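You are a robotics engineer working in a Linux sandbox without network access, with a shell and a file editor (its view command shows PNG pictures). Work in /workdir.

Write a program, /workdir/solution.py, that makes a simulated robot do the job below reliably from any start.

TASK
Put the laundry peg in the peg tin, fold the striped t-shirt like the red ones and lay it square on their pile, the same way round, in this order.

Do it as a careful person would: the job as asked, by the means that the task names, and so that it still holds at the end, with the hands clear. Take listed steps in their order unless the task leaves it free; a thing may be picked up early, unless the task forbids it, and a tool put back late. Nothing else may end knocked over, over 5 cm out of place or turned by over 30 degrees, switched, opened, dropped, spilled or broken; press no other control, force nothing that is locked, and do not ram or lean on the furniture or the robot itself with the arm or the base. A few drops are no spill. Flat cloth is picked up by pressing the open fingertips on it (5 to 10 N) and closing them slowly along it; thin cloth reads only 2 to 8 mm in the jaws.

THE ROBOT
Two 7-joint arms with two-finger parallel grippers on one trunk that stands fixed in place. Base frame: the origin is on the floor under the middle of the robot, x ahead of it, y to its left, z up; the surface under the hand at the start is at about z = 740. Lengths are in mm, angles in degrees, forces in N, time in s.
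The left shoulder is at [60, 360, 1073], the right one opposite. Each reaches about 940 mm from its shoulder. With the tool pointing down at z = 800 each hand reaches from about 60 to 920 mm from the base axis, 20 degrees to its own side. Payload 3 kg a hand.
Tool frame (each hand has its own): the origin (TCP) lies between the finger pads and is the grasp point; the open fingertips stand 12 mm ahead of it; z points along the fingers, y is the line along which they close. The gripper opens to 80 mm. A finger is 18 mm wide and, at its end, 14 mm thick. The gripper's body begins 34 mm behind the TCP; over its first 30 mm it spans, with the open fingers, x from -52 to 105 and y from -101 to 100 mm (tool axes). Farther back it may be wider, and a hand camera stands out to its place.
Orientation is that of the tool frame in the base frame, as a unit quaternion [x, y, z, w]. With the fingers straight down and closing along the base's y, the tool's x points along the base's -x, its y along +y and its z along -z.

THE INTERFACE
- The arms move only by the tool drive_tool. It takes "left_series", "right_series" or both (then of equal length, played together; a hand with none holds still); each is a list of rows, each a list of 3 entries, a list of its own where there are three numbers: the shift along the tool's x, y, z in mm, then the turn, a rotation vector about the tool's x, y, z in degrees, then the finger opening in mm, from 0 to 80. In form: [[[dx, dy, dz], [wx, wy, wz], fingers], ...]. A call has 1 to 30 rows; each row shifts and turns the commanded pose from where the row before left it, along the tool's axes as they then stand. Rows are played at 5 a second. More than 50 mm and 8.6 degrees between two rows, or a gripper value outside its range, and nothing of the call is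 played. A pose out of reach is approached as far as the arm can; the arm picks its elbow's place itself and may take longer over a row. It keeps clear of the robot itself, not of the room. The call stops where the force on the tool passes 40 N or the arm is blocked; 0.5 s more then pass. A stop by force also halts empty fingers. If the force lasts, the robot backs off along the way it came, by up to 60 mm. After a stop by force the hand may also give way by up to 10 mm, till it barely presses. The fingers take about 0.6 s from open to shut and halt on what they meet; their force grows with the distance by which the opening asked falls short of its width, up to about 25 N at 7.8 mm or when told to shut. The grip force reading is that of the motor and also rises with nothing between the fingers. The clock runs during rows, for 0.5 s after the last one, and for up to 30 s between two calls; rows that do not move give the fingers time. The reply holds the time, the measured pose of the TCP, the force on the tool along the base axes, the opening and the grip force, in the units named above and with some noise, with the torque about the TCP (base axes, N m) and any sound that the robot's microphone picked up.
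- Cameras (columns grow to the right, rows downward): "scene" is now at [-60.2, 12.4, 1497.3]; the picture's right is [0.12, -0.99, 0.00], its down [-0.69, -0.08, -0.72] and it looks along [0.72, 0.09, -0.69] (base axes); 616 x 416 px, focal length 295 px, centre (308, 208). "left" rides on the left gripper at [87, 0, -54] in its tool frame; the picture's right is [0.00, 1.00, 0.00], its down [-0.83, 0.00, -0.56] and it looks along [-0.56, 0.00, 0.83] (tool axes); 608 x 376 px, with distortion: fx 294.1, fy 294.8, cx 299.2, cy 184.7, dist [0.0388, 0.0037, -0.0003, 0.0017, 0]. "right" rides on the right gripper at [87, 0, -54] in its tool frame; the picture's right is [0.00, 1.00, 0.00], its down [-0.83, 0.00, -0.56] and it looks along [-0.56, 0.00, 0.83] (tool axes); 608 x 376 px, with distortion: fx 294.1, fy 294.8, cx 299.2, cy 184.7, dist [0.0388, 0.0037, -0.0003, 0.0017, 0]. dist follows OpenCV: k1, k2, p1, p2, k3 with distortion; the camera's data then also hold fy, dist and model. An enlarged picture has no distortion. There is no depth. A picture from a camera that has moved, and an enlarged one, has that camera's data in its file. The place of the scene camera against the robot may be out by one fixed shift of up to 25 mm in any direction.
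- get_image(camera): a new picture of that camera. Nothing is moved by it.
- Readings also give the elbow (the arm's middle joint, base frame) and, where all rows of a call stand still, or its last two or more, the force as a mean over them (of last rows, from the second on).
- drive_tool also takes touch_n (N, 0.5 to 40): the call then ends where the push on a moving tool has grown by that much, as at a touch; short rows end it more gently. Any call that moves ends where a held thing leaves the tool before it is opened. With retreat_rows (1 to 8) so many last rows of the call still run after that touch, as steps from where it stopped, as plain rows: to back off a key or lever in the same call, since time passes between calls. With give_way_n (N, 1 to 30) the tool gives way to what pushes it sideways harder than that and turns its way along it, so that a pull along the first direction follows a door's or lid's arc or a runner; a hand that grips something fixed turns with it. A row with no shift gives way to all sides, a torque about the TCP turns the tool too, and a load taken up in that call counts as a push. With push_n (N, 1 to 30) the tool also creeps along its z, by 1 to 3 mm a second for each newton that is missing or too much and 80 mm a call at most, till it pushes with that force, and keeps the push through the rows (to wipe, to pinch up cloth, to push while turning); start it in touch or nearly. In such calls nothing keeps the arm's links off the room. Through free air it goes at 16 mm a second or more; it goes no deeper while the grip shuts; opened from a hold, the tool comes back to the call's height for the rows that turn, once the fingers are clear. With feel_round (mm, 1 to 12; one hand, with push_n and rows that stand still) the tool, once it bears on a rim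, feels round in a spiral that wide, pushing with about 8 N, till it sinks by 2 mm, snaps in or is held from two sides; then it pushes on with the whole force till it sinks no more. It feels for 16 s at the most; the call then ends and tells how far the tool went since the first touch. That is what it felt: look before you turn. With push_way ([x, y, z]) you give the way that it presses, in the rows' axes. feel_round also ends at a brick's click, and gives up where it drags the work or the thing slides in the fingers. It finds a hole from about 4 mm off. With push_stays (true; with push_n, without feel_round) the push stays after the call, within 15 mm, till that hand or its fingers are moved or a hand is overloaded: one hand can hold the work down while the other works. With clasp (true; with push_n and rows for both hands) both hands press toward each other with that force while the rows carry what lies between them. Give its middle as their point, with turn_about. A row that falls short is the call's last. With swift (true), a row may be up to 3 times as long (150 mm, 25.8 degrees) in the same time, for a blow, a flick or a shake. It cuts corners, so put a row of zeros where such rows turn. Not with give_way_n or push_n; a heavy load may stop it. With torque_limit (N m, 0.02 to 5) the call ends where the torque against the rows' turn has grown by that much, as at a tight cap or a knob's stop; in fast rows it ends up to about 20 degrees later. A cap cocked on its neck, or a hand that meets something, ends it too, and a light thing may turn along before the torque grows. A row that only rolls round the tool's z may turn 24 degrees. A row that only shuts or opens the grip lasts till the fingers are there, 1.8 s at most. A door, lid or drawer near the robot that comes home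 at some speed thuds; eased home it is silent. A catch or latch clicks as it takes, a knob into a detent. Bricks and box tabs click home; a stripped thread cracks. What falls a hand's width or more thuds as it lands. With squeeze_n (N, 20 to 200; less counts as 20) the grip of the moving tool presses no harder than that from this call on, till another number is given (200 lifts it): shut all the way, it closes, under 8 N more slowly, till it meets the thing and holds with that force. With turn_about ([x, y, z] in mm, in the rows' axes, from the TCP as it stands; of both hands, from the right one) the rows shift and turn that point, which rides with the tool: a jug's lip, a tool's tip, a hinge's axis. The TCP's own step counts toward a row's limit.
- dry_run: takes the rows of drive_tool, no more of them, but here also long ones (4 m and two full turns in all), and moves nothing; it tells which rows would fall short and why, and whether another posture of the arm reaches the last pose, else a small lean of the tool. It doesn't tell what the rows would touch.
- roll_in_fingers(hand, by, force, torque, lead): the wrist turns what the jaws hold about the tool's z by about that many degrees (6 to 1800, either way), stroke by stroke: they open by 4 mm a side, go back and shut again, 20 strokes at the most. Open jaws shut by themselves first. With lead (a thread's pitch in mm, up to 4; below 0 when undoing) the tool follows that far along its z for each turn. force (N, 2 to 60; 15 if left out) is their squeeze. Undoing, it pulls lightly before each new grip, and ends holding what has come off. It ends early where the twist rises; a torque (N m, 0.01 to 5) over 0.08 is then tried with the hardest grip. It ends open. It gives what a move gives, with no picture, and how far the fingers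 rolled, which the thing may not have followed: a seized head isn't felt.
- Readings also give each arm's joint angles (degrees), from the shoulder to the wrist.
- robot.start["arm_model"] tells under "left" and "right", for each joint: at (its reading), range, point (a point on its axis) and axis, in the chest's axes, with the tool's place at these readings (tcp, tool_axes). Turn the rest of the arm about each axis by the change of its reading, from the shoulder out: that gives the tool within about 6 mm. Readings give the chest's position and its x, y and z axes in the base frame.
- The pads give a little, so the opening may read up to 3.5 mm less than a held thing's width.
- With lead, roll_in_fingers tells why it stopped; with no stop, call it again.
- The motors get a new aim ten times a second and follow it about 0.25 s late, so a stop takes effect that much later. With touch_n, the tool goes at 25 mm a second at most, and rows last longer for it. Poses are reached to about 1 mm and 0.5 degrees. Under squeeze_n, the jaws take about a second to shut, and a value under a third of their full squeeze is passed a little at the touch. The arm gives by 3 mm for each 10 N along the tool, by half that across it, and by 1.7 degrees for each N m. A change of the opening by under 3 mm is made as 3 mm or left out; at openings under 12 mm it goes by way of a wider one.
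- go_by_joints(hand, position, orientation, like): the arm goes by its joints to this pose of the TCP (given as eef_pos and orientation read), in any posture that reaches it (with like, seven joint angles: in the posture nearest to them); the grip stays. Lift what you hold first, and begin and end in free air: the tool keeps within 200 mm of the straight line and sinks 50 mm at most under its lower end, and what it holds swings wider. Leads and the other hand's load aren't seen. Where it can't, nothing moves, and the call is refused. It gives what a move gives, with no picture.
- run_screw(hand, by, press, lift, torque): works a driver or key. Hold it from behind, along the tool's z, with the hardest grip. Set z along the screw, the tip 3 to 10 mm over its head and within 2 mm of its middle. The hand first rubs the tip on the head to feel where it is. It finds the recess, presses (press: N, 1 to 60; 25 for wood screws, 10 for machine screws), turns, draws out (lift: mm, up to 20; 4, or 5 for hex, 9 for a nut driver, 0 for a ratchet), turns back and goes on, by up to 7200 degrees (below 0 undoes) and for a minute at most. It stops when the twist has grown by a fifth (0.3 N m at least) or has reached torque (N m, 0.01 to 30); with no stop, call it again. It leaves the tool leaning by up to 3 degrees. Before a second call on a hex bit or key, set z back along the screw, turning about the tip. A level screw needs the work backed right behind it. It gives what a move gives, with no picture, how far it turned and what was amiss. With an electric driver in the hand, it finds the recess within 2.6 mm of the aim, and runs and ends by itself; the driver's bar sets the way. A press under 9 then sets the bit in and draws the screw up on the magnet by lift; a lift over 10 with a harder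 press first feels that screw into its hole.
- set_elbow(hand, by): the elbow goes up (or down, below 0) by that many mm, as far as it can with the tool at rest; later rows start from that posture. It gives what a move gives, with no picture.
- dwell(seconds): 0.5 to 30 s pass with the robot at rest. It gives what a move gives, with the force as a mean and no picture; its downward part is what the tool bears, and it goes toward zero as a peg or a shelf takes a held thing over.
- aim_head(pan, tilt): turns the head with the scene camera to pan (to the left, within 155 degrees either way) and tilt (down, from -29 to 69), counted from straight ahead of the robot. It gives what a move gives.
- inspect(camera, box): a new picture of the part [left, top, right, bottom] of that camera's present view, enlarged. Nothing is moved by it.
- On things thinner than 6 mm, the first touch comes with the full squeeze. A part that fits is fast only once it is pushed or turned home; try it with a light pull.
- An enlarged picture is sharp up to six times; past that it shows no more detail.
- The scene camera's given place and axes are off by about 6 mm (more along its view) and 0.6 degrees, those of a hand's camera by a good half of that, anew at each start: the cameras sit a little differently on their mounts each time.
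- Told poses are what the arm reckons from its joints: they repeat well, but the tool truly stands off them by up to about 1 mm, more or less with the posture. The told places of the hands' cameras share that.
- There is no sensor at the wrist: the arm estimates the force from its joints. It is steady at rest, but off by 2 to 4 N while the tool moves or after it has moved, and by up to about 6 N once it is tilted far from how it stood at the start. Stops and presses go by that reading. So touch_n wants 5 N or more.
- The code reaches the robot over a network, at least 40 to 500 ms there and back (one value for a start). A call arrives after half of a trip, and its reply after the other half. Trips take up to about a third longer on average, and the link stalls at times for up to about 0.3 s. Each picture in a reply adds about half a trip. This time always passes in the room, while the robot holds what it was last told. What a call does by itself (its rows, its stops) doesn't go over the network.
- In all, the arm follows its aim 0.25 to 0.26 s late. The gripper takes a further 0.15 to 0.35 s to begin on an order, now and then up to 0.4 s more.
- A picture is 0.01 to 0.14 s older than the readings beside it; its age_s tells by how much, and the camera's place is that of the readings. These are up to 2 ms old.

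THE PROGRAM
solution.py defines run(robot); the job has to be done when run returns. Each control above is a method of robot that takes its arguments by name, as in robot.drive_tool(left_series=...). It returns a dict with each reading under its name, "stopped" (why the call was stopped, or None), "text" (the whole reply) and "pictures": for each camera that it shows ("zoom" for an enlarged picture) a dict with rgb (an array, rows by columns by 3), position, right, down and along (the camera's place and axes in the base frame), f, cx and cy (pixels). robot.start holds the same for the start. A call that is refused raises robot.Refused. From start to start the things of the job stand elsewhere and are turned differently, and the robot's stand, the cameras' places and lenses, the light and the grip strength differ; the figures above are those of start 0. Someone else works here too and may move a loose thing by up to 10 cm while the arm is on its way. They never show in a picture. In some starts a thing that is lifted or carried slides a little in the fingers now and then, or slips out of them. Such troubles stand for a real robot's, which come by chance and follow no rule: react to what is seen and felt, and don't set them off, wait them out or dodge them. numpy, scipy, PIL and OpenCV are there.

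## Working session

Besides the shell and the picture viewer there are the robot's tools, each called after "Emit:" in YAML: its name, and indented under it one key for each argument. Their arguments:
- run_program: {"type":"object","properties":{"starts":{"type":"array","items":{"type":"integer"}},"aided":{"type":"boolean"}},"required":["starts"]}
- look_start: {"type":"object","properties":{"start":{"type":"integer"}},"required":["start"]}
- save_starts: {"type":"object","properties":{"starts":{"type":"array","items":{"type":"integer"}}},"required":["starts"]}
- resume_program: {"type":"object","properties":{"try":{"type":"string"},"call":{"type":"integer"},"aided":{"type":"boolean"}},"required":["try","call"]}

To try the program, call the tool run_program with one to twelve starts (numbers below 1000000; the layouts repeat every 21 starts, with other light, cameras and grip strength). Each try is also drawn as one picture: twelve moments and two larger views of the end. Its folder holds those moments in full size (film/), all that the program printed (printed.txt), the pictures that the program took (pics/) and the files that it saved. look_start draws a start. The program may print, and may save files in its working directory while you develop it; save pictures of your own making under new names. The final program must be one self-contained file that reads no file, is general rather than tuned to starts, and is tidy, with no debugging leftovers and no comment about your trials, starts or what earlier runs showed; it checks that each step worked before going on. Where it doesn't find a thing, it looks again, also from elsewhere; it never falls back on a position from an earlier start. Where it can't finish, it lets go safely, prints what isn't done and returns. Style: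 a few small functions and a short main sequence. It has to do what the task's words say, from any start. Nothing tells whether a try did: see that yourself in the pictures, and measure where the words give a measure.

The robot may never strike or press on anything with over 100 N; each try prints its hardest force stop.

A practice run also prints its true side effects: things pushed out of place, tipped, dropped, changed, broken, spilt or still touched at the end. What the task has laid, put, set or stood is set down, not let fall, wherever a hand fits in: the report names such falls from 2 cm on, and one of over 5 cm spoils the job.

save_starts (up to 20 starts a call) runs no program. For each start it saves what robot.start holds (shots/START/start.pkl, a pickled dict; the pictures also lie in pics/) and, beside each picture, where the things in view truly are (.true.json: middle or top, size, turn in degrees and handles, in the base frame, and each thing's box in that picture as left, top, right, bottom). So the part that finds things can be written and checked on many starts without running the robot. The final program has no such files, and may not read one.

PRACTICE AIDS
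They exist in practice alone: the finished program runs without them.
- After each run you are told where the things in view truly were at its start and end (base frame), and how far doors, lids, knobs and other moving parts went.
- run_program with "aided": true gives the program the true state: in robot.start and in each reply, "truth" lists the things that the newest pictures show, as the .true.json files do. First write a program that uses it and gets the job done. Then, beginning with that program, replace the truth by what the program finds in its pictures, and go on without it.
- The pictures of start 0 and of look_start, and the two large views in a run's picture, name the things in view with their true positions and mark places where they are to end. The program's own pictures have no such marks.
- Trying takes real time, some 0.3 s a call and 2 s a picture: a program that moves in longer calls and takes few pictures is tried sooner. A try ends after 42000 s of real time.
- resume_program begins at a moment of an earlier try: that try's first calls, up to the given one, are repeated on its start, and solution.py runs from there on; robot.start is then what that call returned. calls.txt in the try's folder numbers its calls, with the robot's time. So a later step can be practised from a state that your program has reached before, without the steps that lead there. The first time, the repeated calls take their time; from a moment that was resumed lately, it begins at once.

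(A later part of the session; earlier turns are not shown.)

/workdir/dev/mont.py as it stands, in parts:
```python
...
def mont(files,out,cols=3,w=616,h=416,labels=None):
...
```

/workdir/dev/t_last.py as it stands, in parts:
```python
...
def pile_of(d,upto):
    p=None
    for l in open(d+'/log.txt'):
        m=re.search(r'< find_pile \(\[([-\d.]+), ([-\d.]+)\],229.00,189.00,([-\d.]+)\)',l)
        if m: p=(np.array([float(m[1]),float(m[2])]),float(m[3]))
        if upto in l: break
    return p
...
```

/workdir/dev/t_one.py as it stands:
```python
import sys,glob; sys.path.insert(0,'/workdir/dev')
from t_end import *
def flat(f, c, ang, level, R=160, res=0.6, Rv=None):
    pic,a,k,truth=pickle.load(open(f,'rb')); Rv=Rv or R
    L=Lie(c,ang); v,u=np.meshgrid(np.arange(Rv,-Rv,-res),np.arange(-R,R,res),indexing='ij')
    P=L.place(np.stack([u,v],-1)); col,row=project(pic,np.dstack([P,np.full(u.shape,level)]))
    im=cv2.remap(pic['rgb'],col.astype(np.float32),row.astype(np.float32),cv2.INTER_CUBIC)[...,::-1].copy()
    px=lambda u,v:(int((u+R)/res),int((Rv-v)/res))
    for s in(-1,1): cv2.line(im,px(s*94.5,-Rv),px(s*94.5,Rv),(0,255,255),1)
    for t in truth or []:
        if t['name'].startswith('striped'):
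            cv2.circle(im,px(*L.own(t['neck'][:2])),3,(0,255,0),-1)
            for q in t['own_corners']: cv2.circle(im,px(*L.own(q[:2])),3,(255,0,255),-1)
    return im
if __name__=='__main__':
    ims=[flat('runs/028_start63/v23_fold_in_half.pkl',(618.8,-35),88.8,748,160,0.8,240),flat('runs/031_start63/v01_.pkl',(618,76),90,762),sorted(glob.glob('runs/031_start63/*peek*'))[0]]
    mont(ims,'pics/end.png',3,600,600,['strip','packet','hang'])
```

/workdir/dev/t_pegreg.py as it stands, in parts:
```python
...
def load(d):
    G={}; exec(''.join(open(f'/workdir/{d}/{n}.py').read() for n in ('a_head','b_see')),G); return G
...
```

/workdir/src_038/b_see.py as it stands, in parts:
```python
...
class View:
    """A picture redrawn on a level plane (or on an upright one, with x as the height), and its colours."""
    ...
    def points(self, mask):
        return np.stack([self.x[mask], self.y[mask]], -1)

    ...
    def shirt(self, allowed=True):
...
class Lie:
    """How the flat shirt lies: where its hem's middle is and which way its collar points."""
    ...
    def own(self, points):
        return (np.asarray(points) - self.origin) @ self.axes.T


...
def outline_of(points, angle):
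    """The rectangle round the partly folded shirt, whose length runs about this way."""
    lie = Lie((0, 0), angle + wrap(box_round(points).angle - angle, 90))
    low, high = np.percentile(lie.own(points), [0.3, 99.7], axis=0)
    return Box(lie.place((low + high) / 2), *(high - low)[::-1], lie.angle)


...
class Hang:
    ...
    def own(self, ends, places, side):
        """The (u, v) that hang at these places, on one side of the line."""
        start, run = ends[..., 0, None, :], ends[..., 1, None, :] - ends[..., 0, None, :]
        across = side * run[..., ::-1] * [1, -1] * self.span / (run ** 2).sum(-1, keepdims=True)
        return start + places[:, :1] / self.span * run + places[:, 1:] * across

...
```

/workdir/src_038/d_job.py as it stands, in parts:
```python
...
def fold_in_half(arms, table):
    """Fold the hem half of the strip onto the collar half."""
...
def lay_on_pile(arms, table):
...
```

View /workdir/pics/end.png

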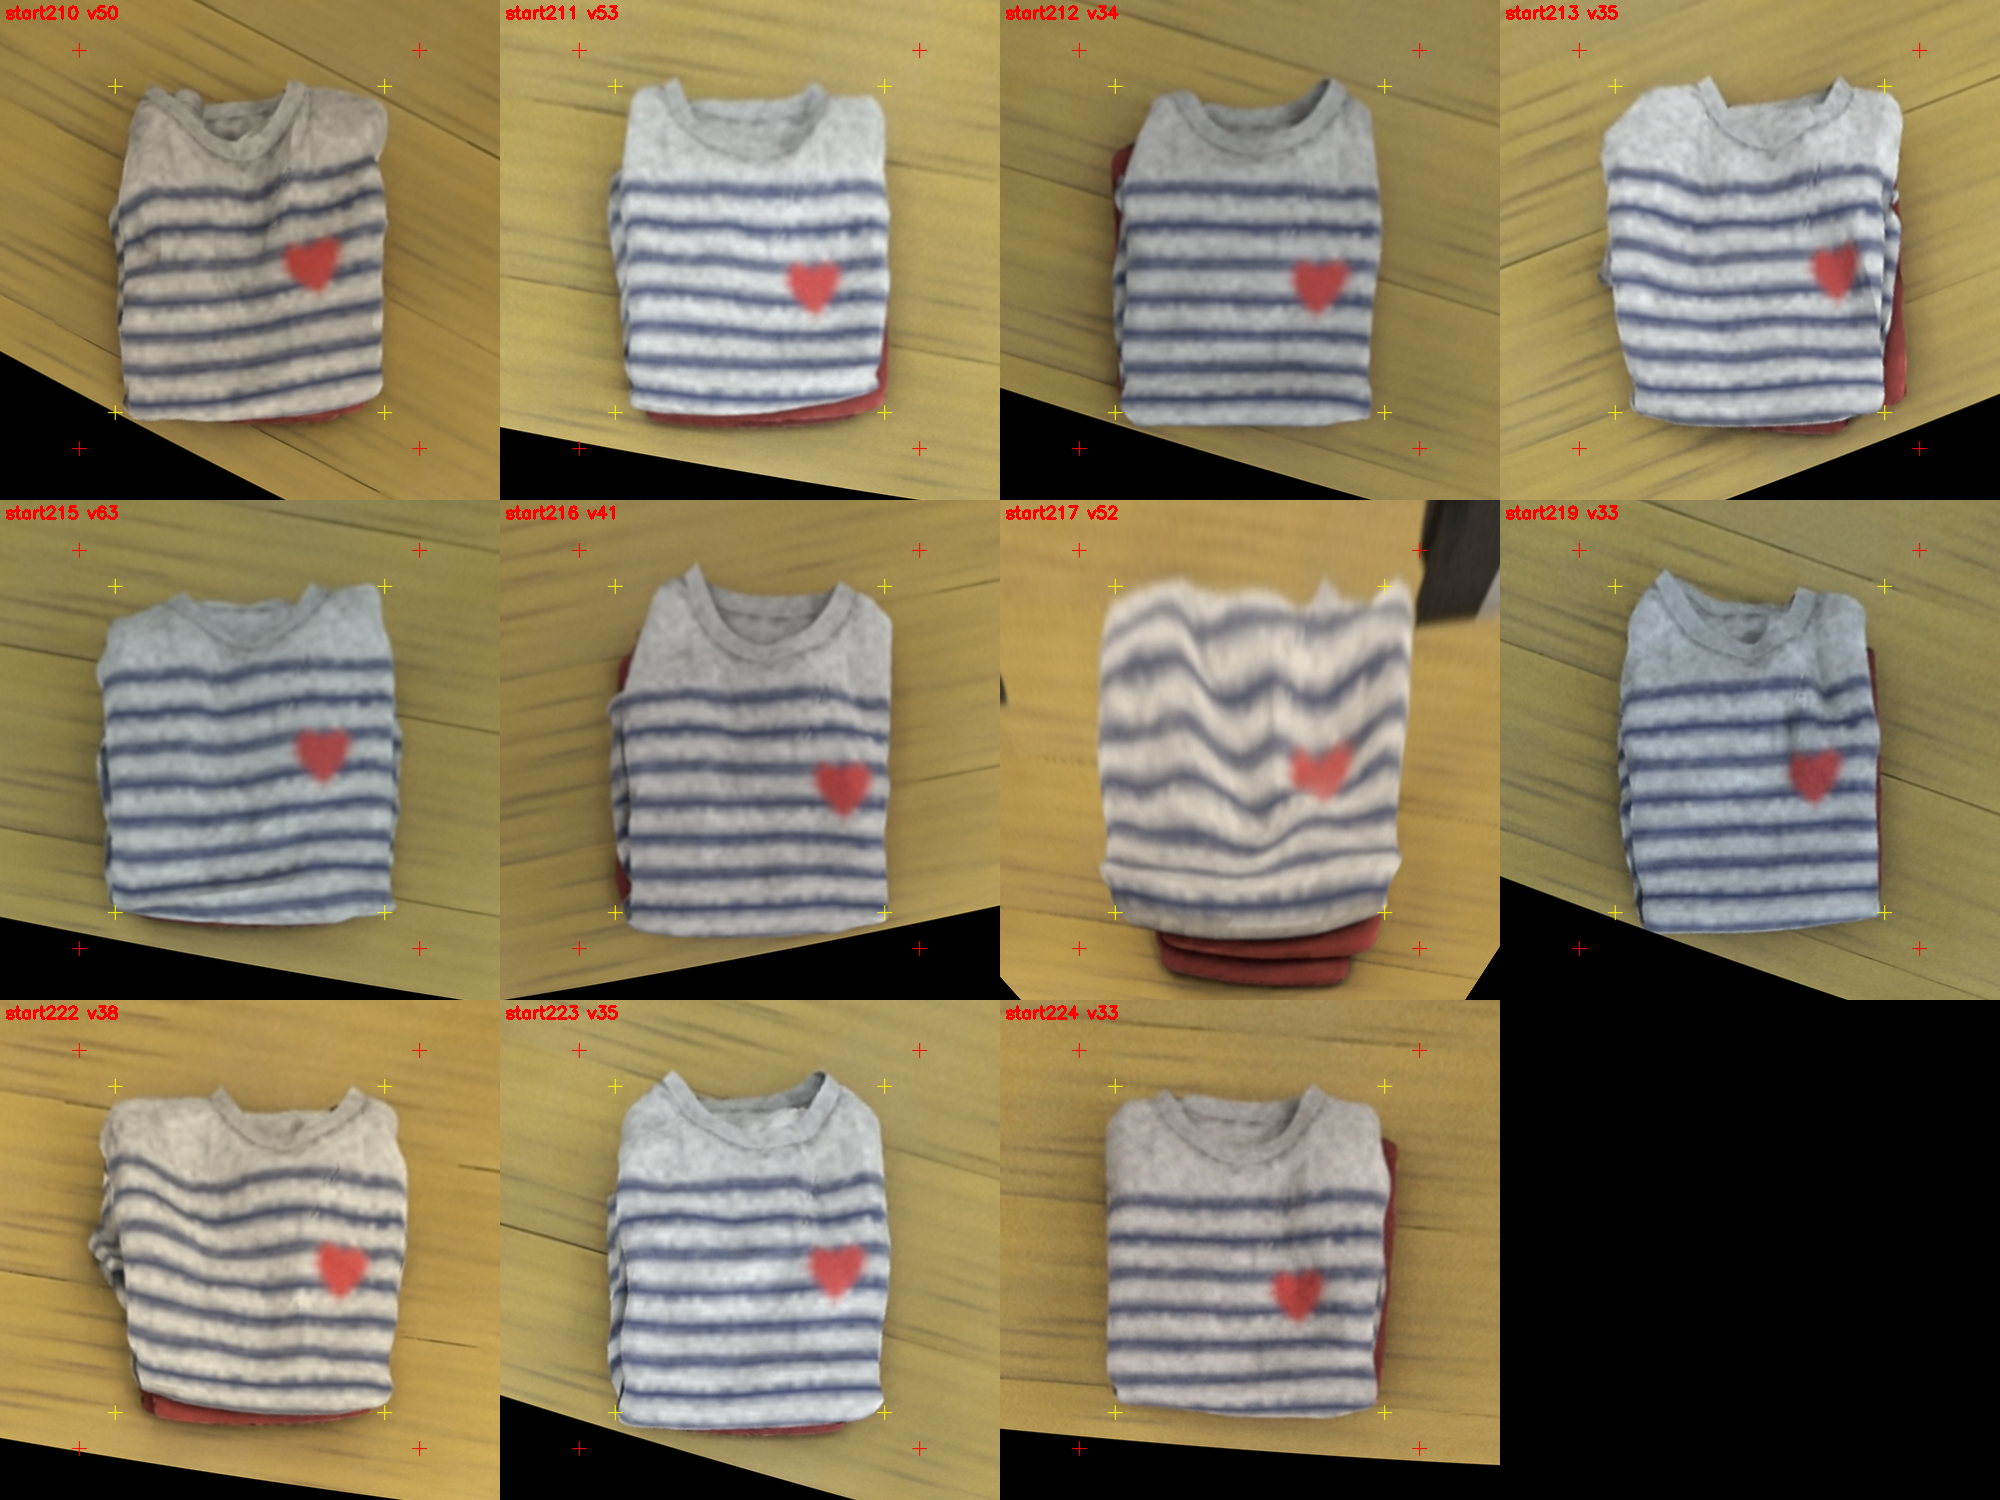

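```bash
cd /workdir; ls runs/038_start222/film; tail -60 runs/038_start217/log.txt | cut -c1-250
```

```text
00_0s.png
01_20s.png
02_37s.png
03_61s.png
04_79s.png
05_110s.png
06_136s.png
07_172s.png
08_202s.png
09_255s.png
10_301s.png
11_376s.png
    #240 t549.0 r9646 swift R[702,-354,817] F[0,-1,2] w29.8 g0 q[-24,40,26,105,-26,41,-84] 
    #241 t551.8 r9682 R[702,-351,796] F[1,0,0] w29.8 g0 q[-23,43,26,104,-28,39,-82] 
    #242 t553.1 r9685 swift R[702,-352,918] F[0,0,2] w29.8 g0 q[-28,30,32,105,-20,50,-87] 
  > packet_on_pile . .
    #243 t555.3 r9690 swift L[470,442,1021] F[0,0,0] w80.0 g0 q[-12,-19,1,147,0,52,-56] R[627,-244,1070] F[0,-1,3] w80.0 g0 q[-11,13,24,101,-3,79,14] 
      view v49_packet_on_pile
  < packet_on_pile [..]
  < sticking_out (-1,23.71,112.78,102.50)
  > tuck_in . Lie([638.1, -244.4],10.6) -1 23.71 112.78 102.50
    #245 t558.4 r9698 swift R[636,-102,818] F[0,0,0] w29.4 g0 q[-5,40,31,107,-30,41,-58] 
    #246 t561.0 r9723 R[636,-105,797] F[0,-1,1] w29.4 g0 q[-4,42,29,107,-31,39,-57] 
    #247 t562.4 r9727 swift R[635,-105,918] F[3,-1,0] w29.4 g0 q[-11,30,38,108,-24,50,-62] 
  > packet_on_pile . .
    #248 t564.7 r9732 swift L[470,442,1020] F[0,0,-1] w80.0 g0 q[-12,-19,1,147,0,52,-56] R[629,-245,1069] F[0,-1,1] w80.0 g0 q[-11,14,24,101,-3,78,13] 
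      view v50_packet_on_pile
  < packet_on_pile [..]
  < sticking_out (-1,20.82,110.45,102.50)
  < outline_of ([629.0, -233.8],222.64,187.97,11.77)
  < overhang 14.82
  < bulge 4.41
< square_up True
> push_pile_home . . True
  > push_pile . ([638.1, -244.4],229.00,189.00,10.62) -90 120.91 -2.79
    #250 t568.8 r9743 swift R[612,-110,810] F[1,0,0] w80.0 g0 q[41,36,-14,110,-13,42,119] 
    #251 t571.6 r9749 touch_n R[613,-112,760] F[0,1,2] w80.0 g0 q[44,43,-18,108,-8,37,116] 
    #252 t578.3 r9885 touch_n R[643,-258,760] F[1,1,1] w80.0 g0 q[42,43,-28,114,2,30,100] 
    #253 t581.5 r9916 swift R[639,-223,910] F[1,0,0] w80.0 g0 q[16,20,-3,117,1,43,-32] 
  < push_pile ([657.5, -363.7],229.00,189.00,7.83)
  > push_pile . ([657.5, -363.7],229.00,189.00,7.83) 0 80.48 -1.88
    #254 t584.4 r9922 swift R[503,-385,810] F[0,0,0] w80.0 g0 q[-8,19,16,144,90,-4,-92] 
    #255 t587.2 r9928 touch_n R[504,-385,759] F[-1,-1,0] w80.0 g0 q[8,28,-1,134,120,1,-121] 
    #256 t592.4 r10011 touch_n R[612,-368,761] F[-1,-1,1] w80.0 g0 q[-27,48,39,110,108,-26,-124] 
    #257 t594.3 r10023 swift R[576,-370,886] F[0,-1,2] w80.0 g0 q[-21,29,24,107,163,-33,-183] 
    SHORT right 24 32 [576.8, -370.8, 910.0]  row 4 (row 4: joint 5, 6 at its end (1 is at the shoulder); short by 4.0 mm and 4.0 degrees)
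  < push_pile ([737.4, -354.1],229.00,189.00,5.95)
  > find_pile . . True
    #258 t595.3 r10026 swift L[470,441,1019] F[0,-1,0] w80.0 g0 q[-12,-19,1,147,0,52,-57] R[576,-370,887] F[0,-1,1] w80.0 g0 q[-21,29,25,107,163,-33,-183] 
    #259 t596.2 r10029 swift L[470,442,1020] F[-1,-1,-1] w80.0 g0 q[-12,-19,1,147,0,52,-57] R[577,-370,888] F[2,0,1] w80.0 g0 q[-21,29,24,107,163,-32,-183] 
    #260 t597.2 r10031 swift L[470,442,1020] F[0,0,-1] w80.0 g0 q[-12,-19,1,147,0,52,-57] R[578,-369,889] F[1,0,1] w80.0 g0 q[-21,29,24,107,163,-33,-182] 
    #261 t598.2 r10034 swift L[470,442,1020] F[0,0,0] w80.0 g0 q[-12,-19,1,147,0,52,-57] R[579,-369,890] F[-1,0,0] w80.0 g0 q[-21,29,25,107,163,-33,-183] 
    SHORT right 233 30 [726.9, -354.1, 1069.7]  row 1 (row 1: joint 5, 6 at its end (1 is at the shoulder); short by 77.0 mm and 10.0 degrees)
      view v51_find_pile
    < find_box ([749.5, -342.5],284.64,223.28,9.01)
  < find_pile ([749.5, -342.5],229.00,189.00,9.01)
> packet_on_pile . .
  #263 t599.7 r10038 swift L[469,441,1021] F[0,-1,-2] w80.0 g0 q[-12,-19,1,147,0,52,-57] R[580,-369,892] F[0,1,-1] w80.0 g0 q[-20,29,24,107,163,-33,-182] 
  #264 t600.7 r10040 swift L[469,442,1020] F[0,-1,0] w80.0 g0 q[-12,-19,1,147,0,52,-57] R[581,-369,893] F[0,1,0] w80.0 g0 q[-20,29,24,107,163,-33,-182] 
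  #265 t601.7 r10042 swift L[470,441,1020] F[-1,-1,-1] w80.0 g0 q[-12,-19,1,147,0,52,-57] R[581,-368,894] F[0,0,0] w80.0 g0 q[-20,28,24,107,163,-32,-181] 
  #266 t602.7 r10045 swift L[470,442,1020] F[-1,-1,-1] w80.0 g0 q[-12,-19,1,147,0,52,-57] R[582,-368,895] F[0,-1,-1] w80.0 g0 q[-20,28,24,107,163,-33,-181] 
  SHORT right 236 30 [738.9, -342.5, 1069.7]  row 1 (row 1: joint 5, 6 at its end (1 is at the shoulder); short by 78.0 mm and 10.0 degrees)
    view v52_packet_on_pile
< packet_on_pile [..]
#268 t604.3 r10049 swift L[448,461,1040] F[1,0,0] w80.0 g0 q[-15,-24,0,148,0,56,-48] R[575,-372,901] F[1,0,0] w80.0 g0 q[-21,27,25,109,163,-33,-181] 
#269 t605.4 r10051 swift L[436,471,1050] F[2,-1,0] w80.0 g0 q[-17,-26,0,148,0,58,-44] R[567,-378,906] F[-1,-1,1] w80.0 g0 q[-23,25,25,110,164,-32,-182] 
#270 t606.6 r10054 swift L[425,480,1060] F[1,0,-2] w80.0 g0 q[-18,-28,0,148,0,60,-41] R[558,-383,913] F[1,-1,1] w80.0 g0 q[-25,23,26,112,165,-32,-182] 
#271 t607.5 r10057 swift L[414,491,1070] F[0,-2,0] w80.0 g0 q[-20,-30,0,149,0,61,-37] R[550,-390,919] F[-1,0,-2] w80.0 g0 q[-27,22,28,114,165,-32,-183] 
#272 t608.6 r10059 swift L[402,501,1080] F[1,0,-2] w80.0 g0 q[-22,-32,0,148,0,64,-33] R[541,-394,924] F[1,-1,1] w80.0 g0 q[-29,20,29,115,165,-33,-182] 
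SHORT left 36 11 [380.0, 520.0, 1100.0]  row 1 (row 1: joint 5, 6 at its end (1 is at the shoulder); short by 82.0 mm and 6.0 degrees)
SHORT right 269 19 [380.0, -520.0, 1100.0]  row 1 (row 1: joint 5, 6 at its end (1 is at the shoulder); short by 82.0 mm and 6.0 degrees)
#273 t613.8 r10071 hand position orientation like 
```

View /workdir/runs/038_start222/film.png

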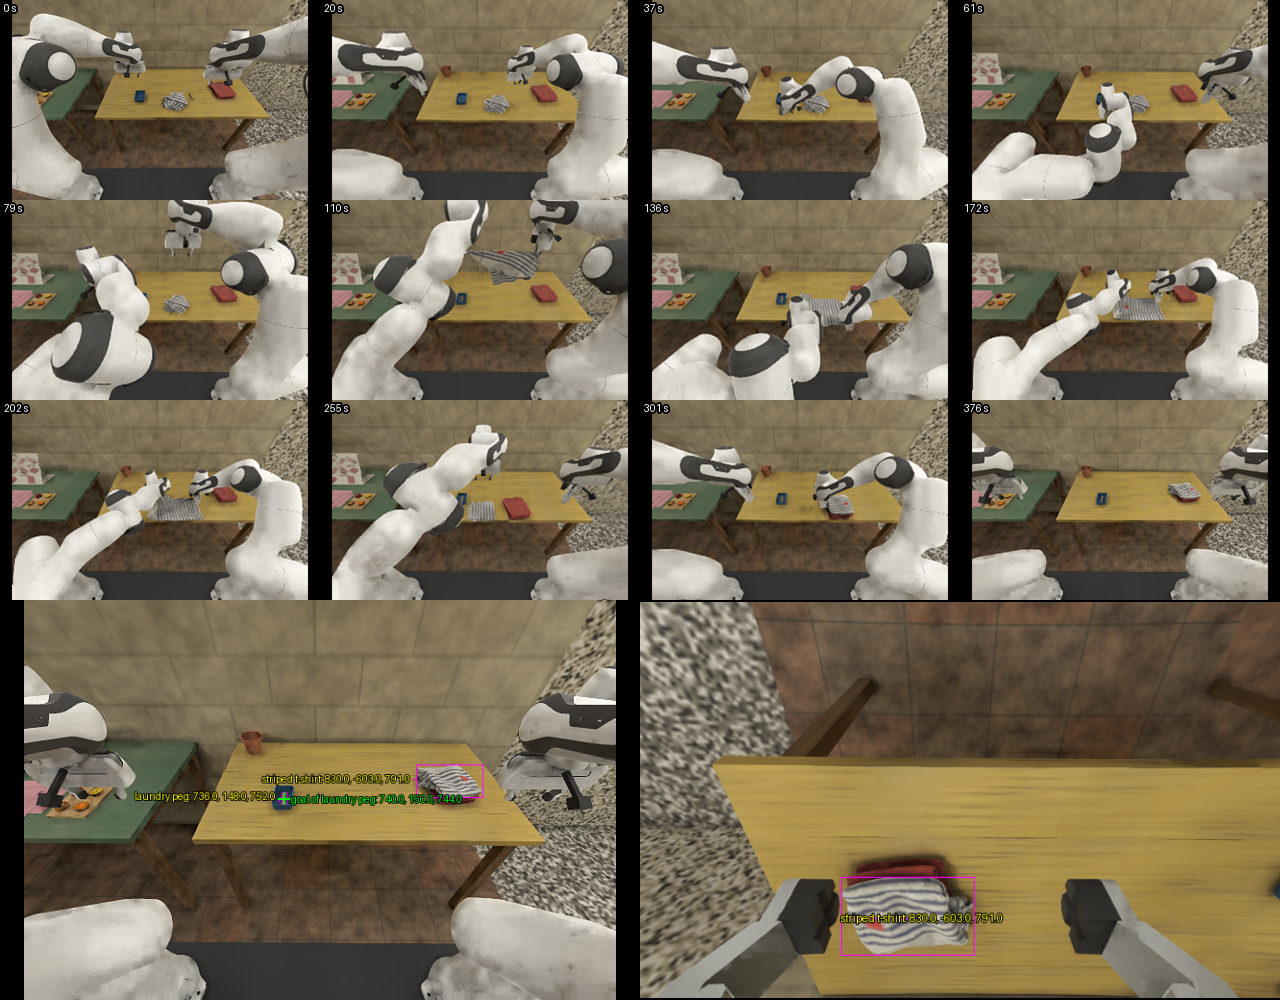

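```bash
cd /workdir; cat > /tmp/ends038.txt <<'E'
210 763 -332 798 787 -235 785 828 -379 797 867 -309 795 784 -250 799 862 -261 780 30
211 834 -429 794 895 -340 786 932 -480 789 900 -423 796 883 -352 790 948 -407 783 29
212 768 -432 797 824 -358 790 838 -452 783 827 -419 810 803 -357 805 882 -400 783 28
213 862 -394 790 942 -323 749 885 -475 785 927 -411 785 971 -350 783 977 -454 767 34
215 782 -541 794 824 -432 753 846 -610 791 837 -541 804 837 -466 793 901 -519 772 32
216 734 -377 797 807 -312 794 775 -434 790 795 -389 805 751 -336 787 859 -407 783 30
217 725 -346 795 796 -248 756 817 -397 783 768 -335 809 773 -280 803 835 -331 783 27
219 760 -483 796 795 -412 787 815 -512 785 806 -477 795 783 -421 792 878 -434 776 29
222 830 -603 791 858 -500 762 901 -673 783 889 -607 800 849 -489 741 955 -609 757 34
223 810 -329 796 842 -238 786 864 -365 783 889 -303 793 856 -247 790 934 -290 773 30
224 761 -364 794 858 -265 757 827 -407 800 827 -364 794 813 -286 785 873 -355 783 28
E
python3 - <<'E'
import sys; sys.path.insert(0,'/workdir/dev')
from t_last import *
for l in open('/tmp/ends038.txt'):
    a=list(map(int,l.split())); d=f'/workdir/runs/038_start{a[0]}'; c,ang=pile_of(d,'zzz'); P=np.array(a[1:19]).reshape(-1,3)
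    if a[0]==217: c,ang=np.array([737.4,-354.1]),6
    print(a[0],c,ang,*[f'{n}{Lie(c,ang).own(p[:2]).round().astype(int).tolist()}z{p[2]}' for n,p in zip(('mid','hemL','hemR','slR','slL','neck'),P)],a[19])
E
grep -E "tuck_in|< overhang|< bulge|< outline_of|< square_up|> fold_in_half|> lay_on_pile" runs/038_start*/log.txt | sed -e 's/runs.038_start//; s/.log.txt: */ /' | cut -c1-110; python3 dev/t_last.py 'runs/038_*' all
```

```text
210 [ 776.  -329.5] 27.55 mid[-4, -13]z798 hemL[-79, 53]z785 hemR[68, 23]z797 slR[24, 90]z795 slL[-67, 44]z799 neck[-21, 108]z780 30
211 [ 844.7 -430.5] 9.87 mid[-3, -10]z794 hemL[-81, 65]z786 hemR[64, 78]z789 slR[2, 56]z796 slL[-71, 51]z790 neck[-5, 106]z783 29
212 [ 785.1 -436.1] 16.8 mid[-9, -15]z797 hemL[-64, 60]z790 hemR[31, 46]z783 slR[-4, 45]z810 slL[-71, 40]z805 neck[-7, 103]z783 28
213 [ 864.8 -400.2] -21.12 mid[-5, -5]z790 hemL[-100, 44]z749 hemR[62, 46]z785 slR[-12, 62]z785 slL[-85, 81]z783 neck[10, 124]z767 34
215 [ 789.1 -543.8] 10.3 mid[-4, -6]z794 hemL[-104, 54]z753 hemR[75, 44]z791 slR[6, 48]z804 slL[-68, 61]z793 neck[-4, 115]z772 32
216 [ 747.7 -380.4] -11.11 mid[-1, -14]z797 hemL[-79, 45]z794 hemR[47, 37]z790 slR[-1, 48]z805 slL[-44, -5]z787 neck[5, 114]z783 30
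217 [ 737.4 -354.1] 6 mid[-9, -11]z795 hemL[-99, 69]z756 hemR[51, 75]z783 slR[-16, 32]z809 slL[-70, 43]z803 neck[-13, 99]z783 27
219 [ 779.2 -480.9] 19.33 mid[-4, -19]z796 hemL[-60, 38]z787 hemR[41, 23]z785 slR[5, 27]z795 slL[-55, 23]z792 neck[-12, 109]z776 29
222 [ 832.  -604.8] 8.47 mid[-2, -2]z791 hemL[-100, 41]z762 hemR[78, 58]z783 slR[11, 56]z800 slL[-112, 34]z741 neck[22, 121]z757 34
223 [ 826.2 -328.3] 16.39 mid[-4, -16]z796 hemL[-82, 41]z786 hemR[46, 26]z783 slR[-7, 67]z793 slL[-70, 52]z790 neck[-6, 114]z773 30
224 [ 765.9 -367.3] 4.33 mid[-4, -5]z794 hemL[-95, 100]z757 hemR[44, 58]z800 slR[1, 61]z794 slL[-78, 53]z785 neck[-4, 108]z783 28
210 > fold_in_half . .
210 < outline_of ([629.3, -40.0],407.36,187.02,92.16)
210 < bulge 3.73
210 > lay_on_pile . .
210 < outline_of ([628.9, 59.9],209.48,191.80,94.09)
210 < bulge 1.42
210 < outline_of ([626.4, 59.4],211.34,193.24,94.76)
210 > tuck_in . Lie([641.6, -241.0],10.3) 1 15.41 113.77 92.84
210 > tuck_in . Lie([641.6, -241.0],10.3) 1 18.91 99.28 86.94
210 > tuck_in . Lie([641.6, -241.0],10.3) 1 21.15 95.70 85.15
210 > tuck_in . Lie([641.6, -241.0],10.3) 1 31.81 94.45 85.15
210 > tuck_in . Lie([641.6, -241.0],10.3) -1 29.12 102.32 93.74
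210 < outline_of ([643.0, -238.7],228.83,182.67,7.94)
210 < overhang 9.93
210 < bulge 5.55
210 < square_up True
211 > fold_in_half . .
211 < outline_of ([629.2, -41.4],424.00,182.00,90.00)
211 < bulge 4.00
211 > lay_on_pile . .
211 < outline_of ([635.6, 67.6],210.00,190.00,90.00)
211 < bulge 3.00
211 < outline_of ([625.5, 64.3],207.14,187.06,92.86)
211 > tuck_in . Lie([651.1, -243.2],10.6) 1 63.00 99.64 82.81
211 > tuck_in . Lie([651.1, -243.2],10.6) -1 18.74 108.48 98.66
211 > tuck_in . Lie([651.1, -243.2],10.6) 1 14.89 94.36 84.77
211 > tuck_in . Lie([651.1, -243.2],10.6) -1 26.52 105.04 96.32
211 > tuck_in . Lie([651.1, -243.2],10.6) -1 30.04 104.31 95.34
211 < outline_of ([651.2, -236.4],222.46,187.98,7.13)
211 < overhang 14.13
211 < bulge 11.16
211 < square_up True
212 > fold_in_half . .
212 < outline_of ([625.4, -42.2],417.76,181.35,91.41)
212 < bulge 5.31
212 > lay_on_pile . .
212 < outline_of ([623.6, 58.2],212.00,184.00,90.00)
212 < bulge 5.00
212 < outline_of ([621.5, 63.3],212.50,182.55,90.81)
212 > tuck_in . Lie([647.4, -241.5],9.7) 1 50.57 103.78 91.28
212 > tuck_in . Lie([647.4, -241.5],9.7) -1 41.66 95.52 84.11
212 < outline_of ([648.5, -247.7],231.06,179.72,8.43)
212 < overhang 13.43
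212 < bulge 4.21
212 < square_up True
213 > fold_in_half . .
213 < outline_of ([619.7, -31.7],411.96,181.92,92.12)
213 < bulge 2.59
213 > lay_on_pile . .
213 < outline_of ([615.6, 70.3],214.00,188.00,90.00)
213 < bulge 2.00
213 < outline_of ([613.0, 70.3],216.00,189.12,90.00)
213 > tuck_in . Lie([640.1, -241.4],9.5) -1 5.16 121.33 102.50
213 > tuck_in . Lie([640.1, -241.4],9.5) -1 3.80 119.02 102.50
213 > tuck_in . Lie([640.1, -241.4],9.5) -1 0.67 119.02 102.50
213 > tuck_in . Lie([640.1, -241.4],9.5) -1 3.80 119.02 102.50
213 > tuck_in . Lie([640.1, -241.4],9.5) -1 2.26 119.02 102.50
213 < outline_of ([639.9, -230.6],235.01,205.65,7.13)
213 < overhang 23.77
213 < bulge 9.43
213 < square_up True
215 > fold_in_half . .
215 < outline_of ([648.7, -78.8],406.00,204.00,90.00)
215 < bulge 20.00
215 > fold_in_half . .
215 < outline_of ([646.1, -64.1],421.52,193.55,93.37)
215 < bulge 3.29
215 > lay_on_pile . .
215 < outline_of ([646.1, 36.2],220.00,194.00,90.00)
215 < bulge 2.00
215 < outline_of ([637.8, 40.0],217.00,208.72,92.44)
215 > tuck_in . Lie([657.1, -254.9],9.7) -1 -1.30 118.38 102.50
215 > tuck_in . Lie([657.1, -254.9],9.7) -1 59.91 112.59 102.50
215 < outline_of ([656.7, -256.3],230.23,203.45,8.13)
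215 < overhang 11.56
215 < bulge 4.24
215 < square_up True
216 > fold_in_half . .
216 < outline_of ([639.2, -30.0],420.00,180.00,90.00)
216 < bulge 6.00
216 > lay_on_pile . .
216 < outline_of ([650.4, 81.6],214.65,194.67,98.26)
216 < bulge 2.98
216 < outline_of ([654.1, 88.1],212.81,191.03,99.46)
216 > tuck_in . Lie([651.3, -243.1],8.5) -1 12.89 106.82 88.30
216 > tuck_in . Lie([651.3, -243.1],8.5) 1 72.65 122.14 102.50
216 > tuck_in . Lie([651.3, -243.1],8.5) 1 -24.04 113.56 102.50
216 > tuck_in . Lie([651.3, -243.1],8.5) 1 -15.86 110.78 102.50
216 > tuck_in . Lie([651.3, -243.1],8.5) 1 -16.26 110.78 102.50
216 < outline_of ([653.0, -255.6],244.46,191.72,9.29)
216 < overhang 15.72
216 < bulge 7.00
216 < square_up True
217 > fold_in_half . .
217 < outline_of ([617.9, -32.6],435.99,189.44,89.51)
217 < bulge 1.81
217 > lay_on_pile . .
217 < outline_of ([621.1, 87.9],213.40,186.48,91.04)
217 < bulge 1.53
217 < outline_of ([617.7, 88.4],209.12,181.67,90.97)
217 > tuck_in . Lie([638.1, -244.4],10.6) -1 23.35 119.05 102.50
217 > tuck_in . Lie([638.1, -244.4],10.6) 1 42.47 92.76 80.84
217 > tuck_in . Lie([638.1, -244.4],10.6) -1 23.71 112.78 102.50
217 < outline_of ([629.0, -233.8],222.64,187.97,11.77)
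217 < overhang 14.82
217 < bulge 4.41
217 < square_up True
219 > fold_in_half . .
219 < outline_of ([643.9, -12.9],402.11,185.83,93.73)
219 < bulge 12.63
219 > lay_on_pile . .
219 < outline_of ([637.1, 83.4],212.54,186.24,94.09)
219 < bulge 5.27
219 < outline_of ([626.9, 86.4],216.59,185.69,94.76)
219 > tuck_in . Lie([650.6, -246.6],9.7) -1 10.24 103.87 94.60
219 > tuck_in . Lie([650.6, -246.6],9.7) 1 50.57 97.83 83.35
219 > tuck_in . Lie([650.6, -246.6],9.7) 1 4.02 89.77 80.88
219 < outline_of ([651.5, -242.1],239.58,172.43,7.00)
219 < overhang 18.32
219 < bulge 2.89
219 < square_up True
220 > fold_in_half . .
220 < outline_of ([640.2, -48.1],410.00,150.00,90.00)
222 > fold_in_half . .
222 < outline_of ([605.5, -129.9],416.48,182.36,91.31)
222 < bulge 2.66
222 > lay_on_pile . .
222 < outline_of ([603.3, -29.5],212.07,184.44,89.19)
222 < bulge 2.70
222 < outline_of ([597.3, -26.5],214.00,188.00,90.00)
222 > tuck_in . Lie([648.7, -310.6],10.5) -1 35.99 116.51 96.76
222 > tuck_in . Lie([648.7, -310.6],10.5) -1 33.67 113.81 88.16
222 > tuck_in . Lie([648.7, -310.6],10.5) -1 32.01 103.62 80.50
222 > tuck_in . Lie([648.7, -310.6],10.5) 1 42.13 134.35 102.50
222 > tuck_in . Lie([648.7, -310.6],10.5) -1 19.67 117.11 98.18
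222 < outline_of ([636.9, -312.6],221.93,212.58,6.20)
222 < overhang 23.83
222 < bulge 11.32
222 < square_up True
223 > fold_in_half . .
223 < outline_of ([625.5, -17.0],418.58,187.89,92.73)
223 < bulge 8.37
223 > lay_on_pile . .
223 < outline_of ([626.6, 87.2],220.49,196.72,97.77)
223 < bulge 4.95
223 < outline_of ([619.6, 80.9],220.13,193.52,96.71)
223 > tuck_in . Lie([642.1, -240.7],10.4) -1 25.74 109.23 98.03
223 > tuck_in . Lie([642.1, -240.7],10.4) 1 53.80 97.59 86.87
223 < outline_of ([649.6, -234.2],239.38,188.65,9.04)
223 < overhang 15.95
223 < bulge 4.31
223 < square_up True
224 > fold_in_half . .
224 < outline_of ([615.2, -33.9],432.00,194.00,90.00)
224 < bulge 12.00
224 > lay_on_pile . .
224 < outline_of ([617.5, 83.7],216.09,195.60,95.44)
224 < bulge 9.86
224 < outline_of ([610.4, 79.4],205.56,188.11,95.83)
224 > tuck_in . Lie([637.6, -240.9],10.3) -1 44.92 124.33 102.50
224 > tuck_in . Lie([637.6, -240.9],10.3) 1 43.90 97.31 80.50
224 > tuck_in . Lie([637.6, -240.9],10.3) -1 64.96 111.62 102.50
224 > tuck_in . Lie([637.6, -240.9],10.3) -1 0.68 111.45 102.50
224 > tuck_in . Lie([637.6, -240.9],10.3) -1 60.43 113.41 102.50
224 < outline_of ([629.5, -229.1],220.18,190.03,11.63)
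224 < overhang 16.06
224 < bulge 5.24
224 < square_up True
```

View /workdir/pics/end.png

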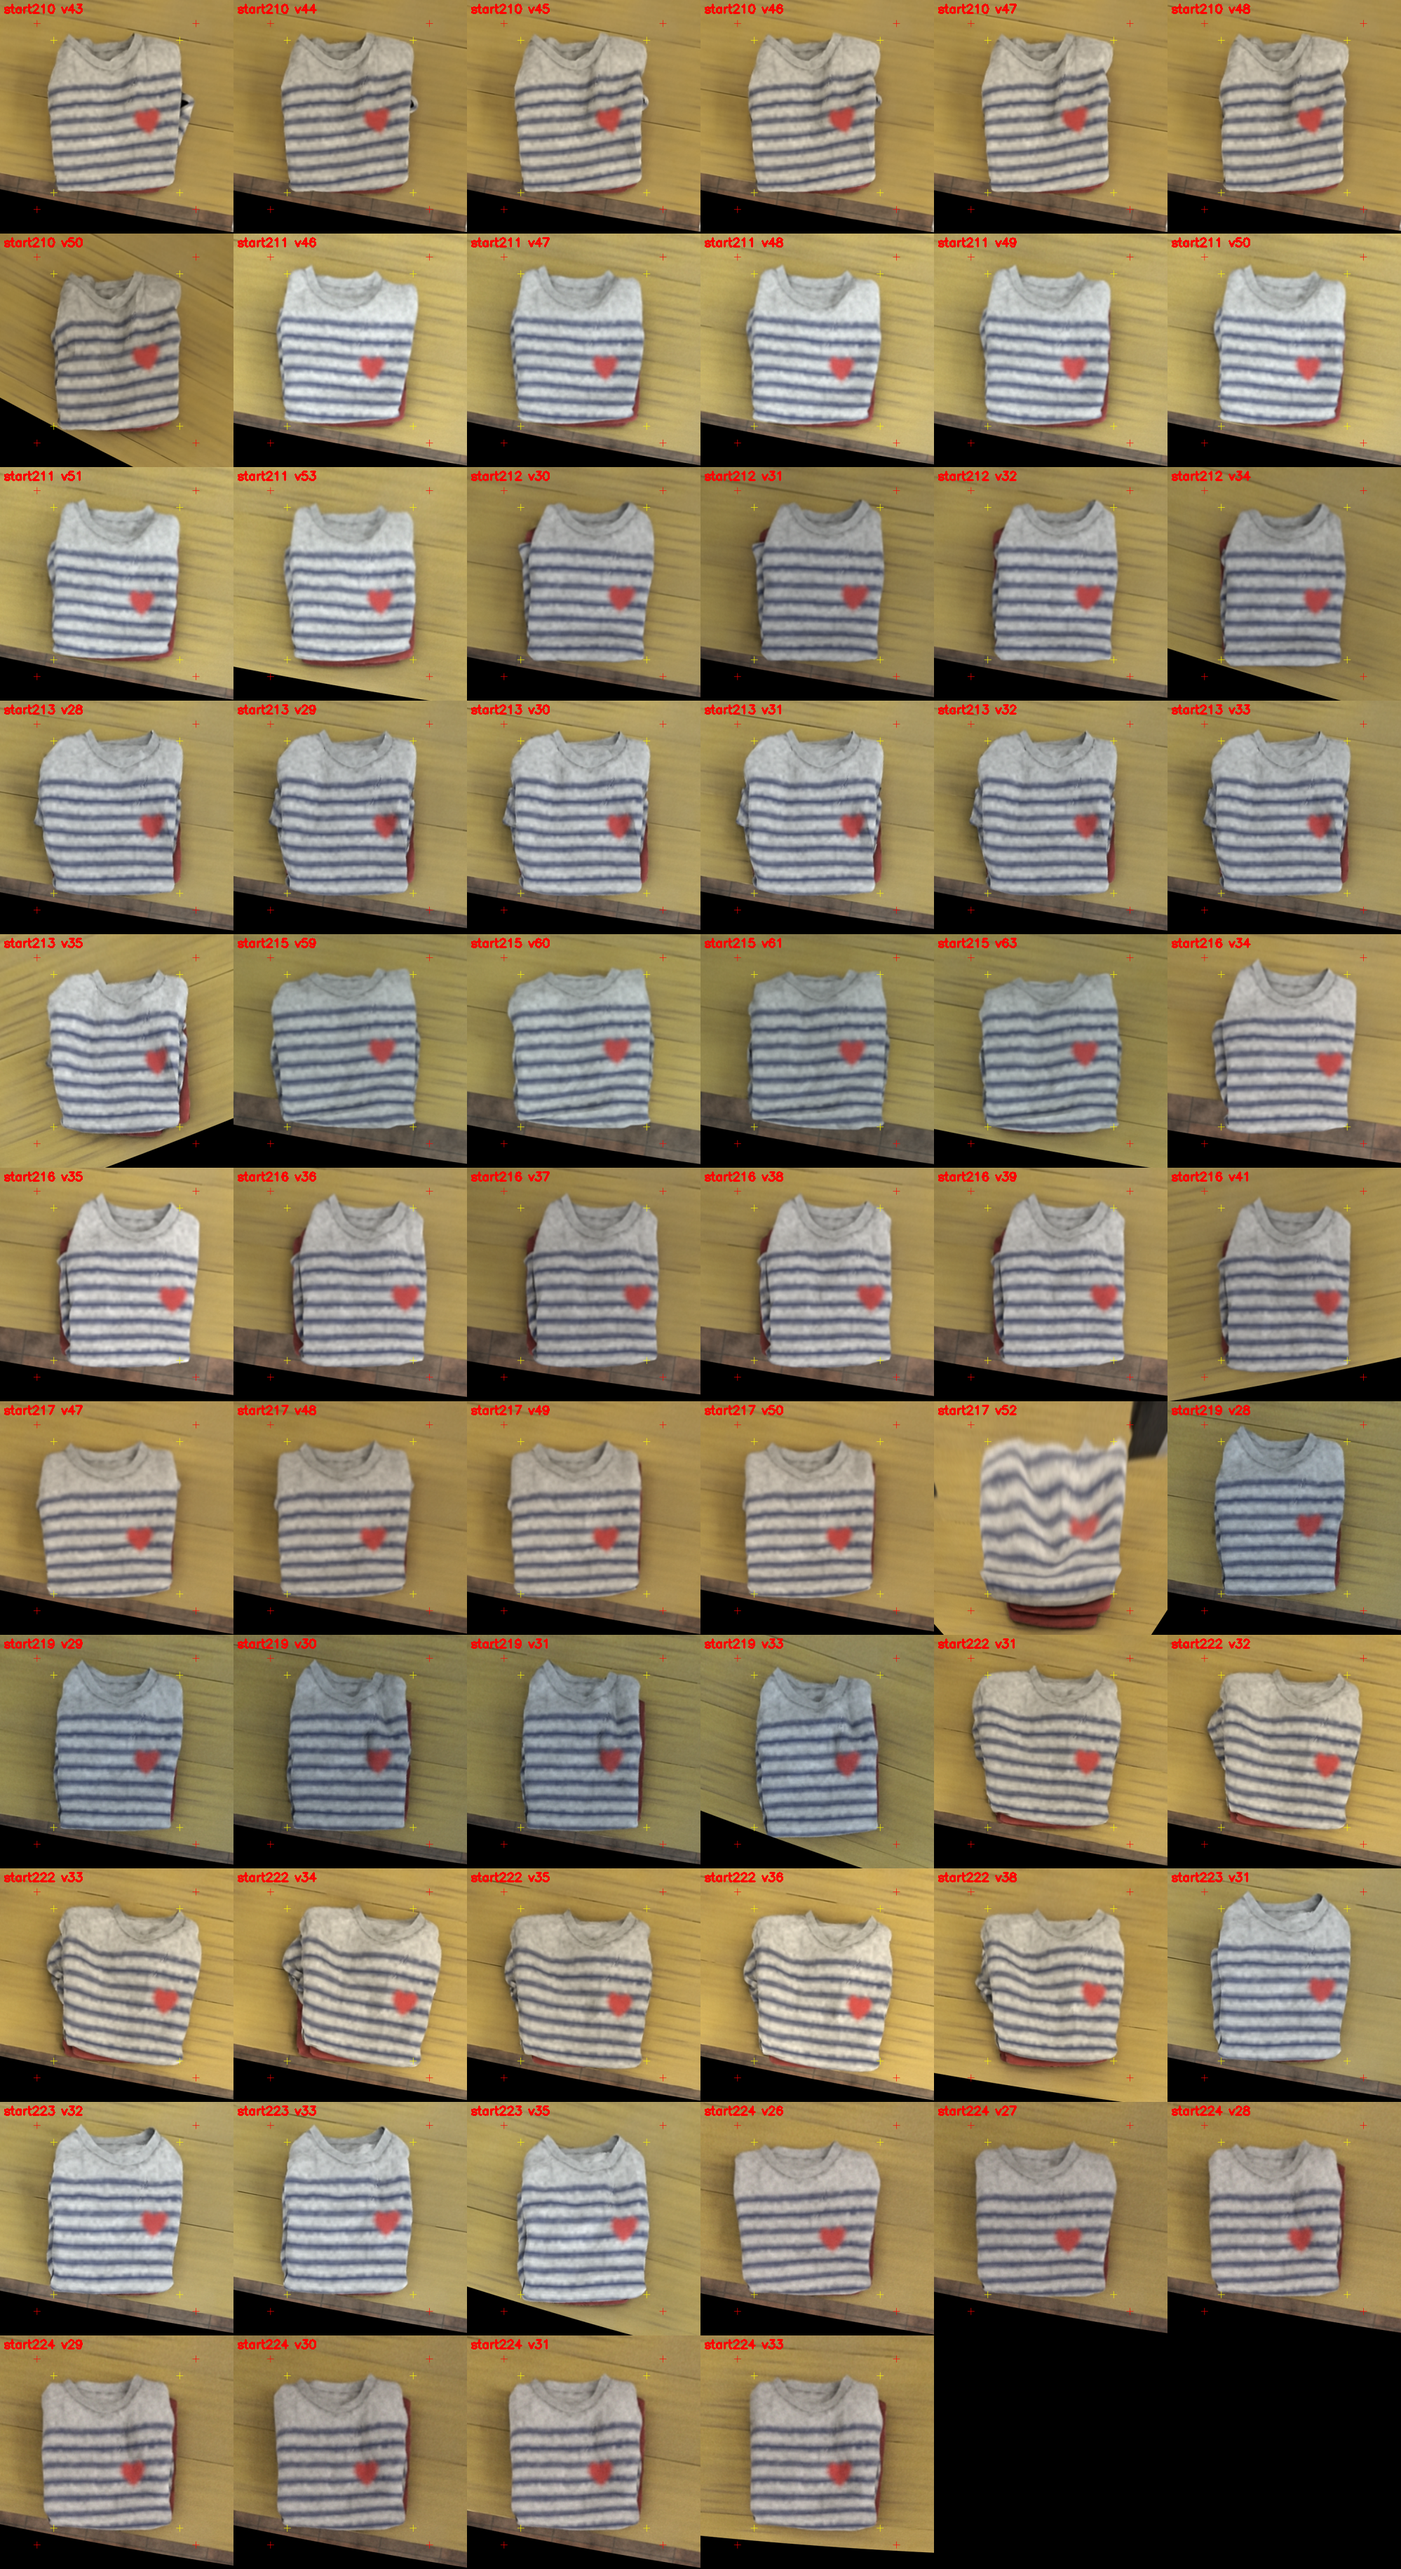

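```bash
cd /workdir; cat > dev/t_stage.py <<'E'
import sys,glob; sys.path.insert(0,'/workdir/dev')
from t_one import *
ims,labs=[],[]
for d in sorted(glob.glob(sys.argv[1])):
    S,Q=sorted(glob.glob(d+'/*fold_in_half.pkl')),sorted(glob.glob(d+'/*lay_on_pile.pkl'))
    if not Q: continue
    for f,lev,Rv in((S[-1],748,240),(Q[-2],756,140)):
        pic,a,k,truth=pickle.load(open(f,'rb')); v=View(pic,*a,**k); b=outline_of(v.points(v.shirt()),90)
        im=flat(f,b.centre,b.angle,lev,130,0.8,Rv)
        if Rv==240: top=im
        else: ims.append(np.vstack([top,im])); labs.append(d[-3:])
mont(ims,'/workdir/pics/m.png',6,325,950,labs)
E
python3 dev/t_stage.py 'runs/038_*'
```

```text
(no output)
```

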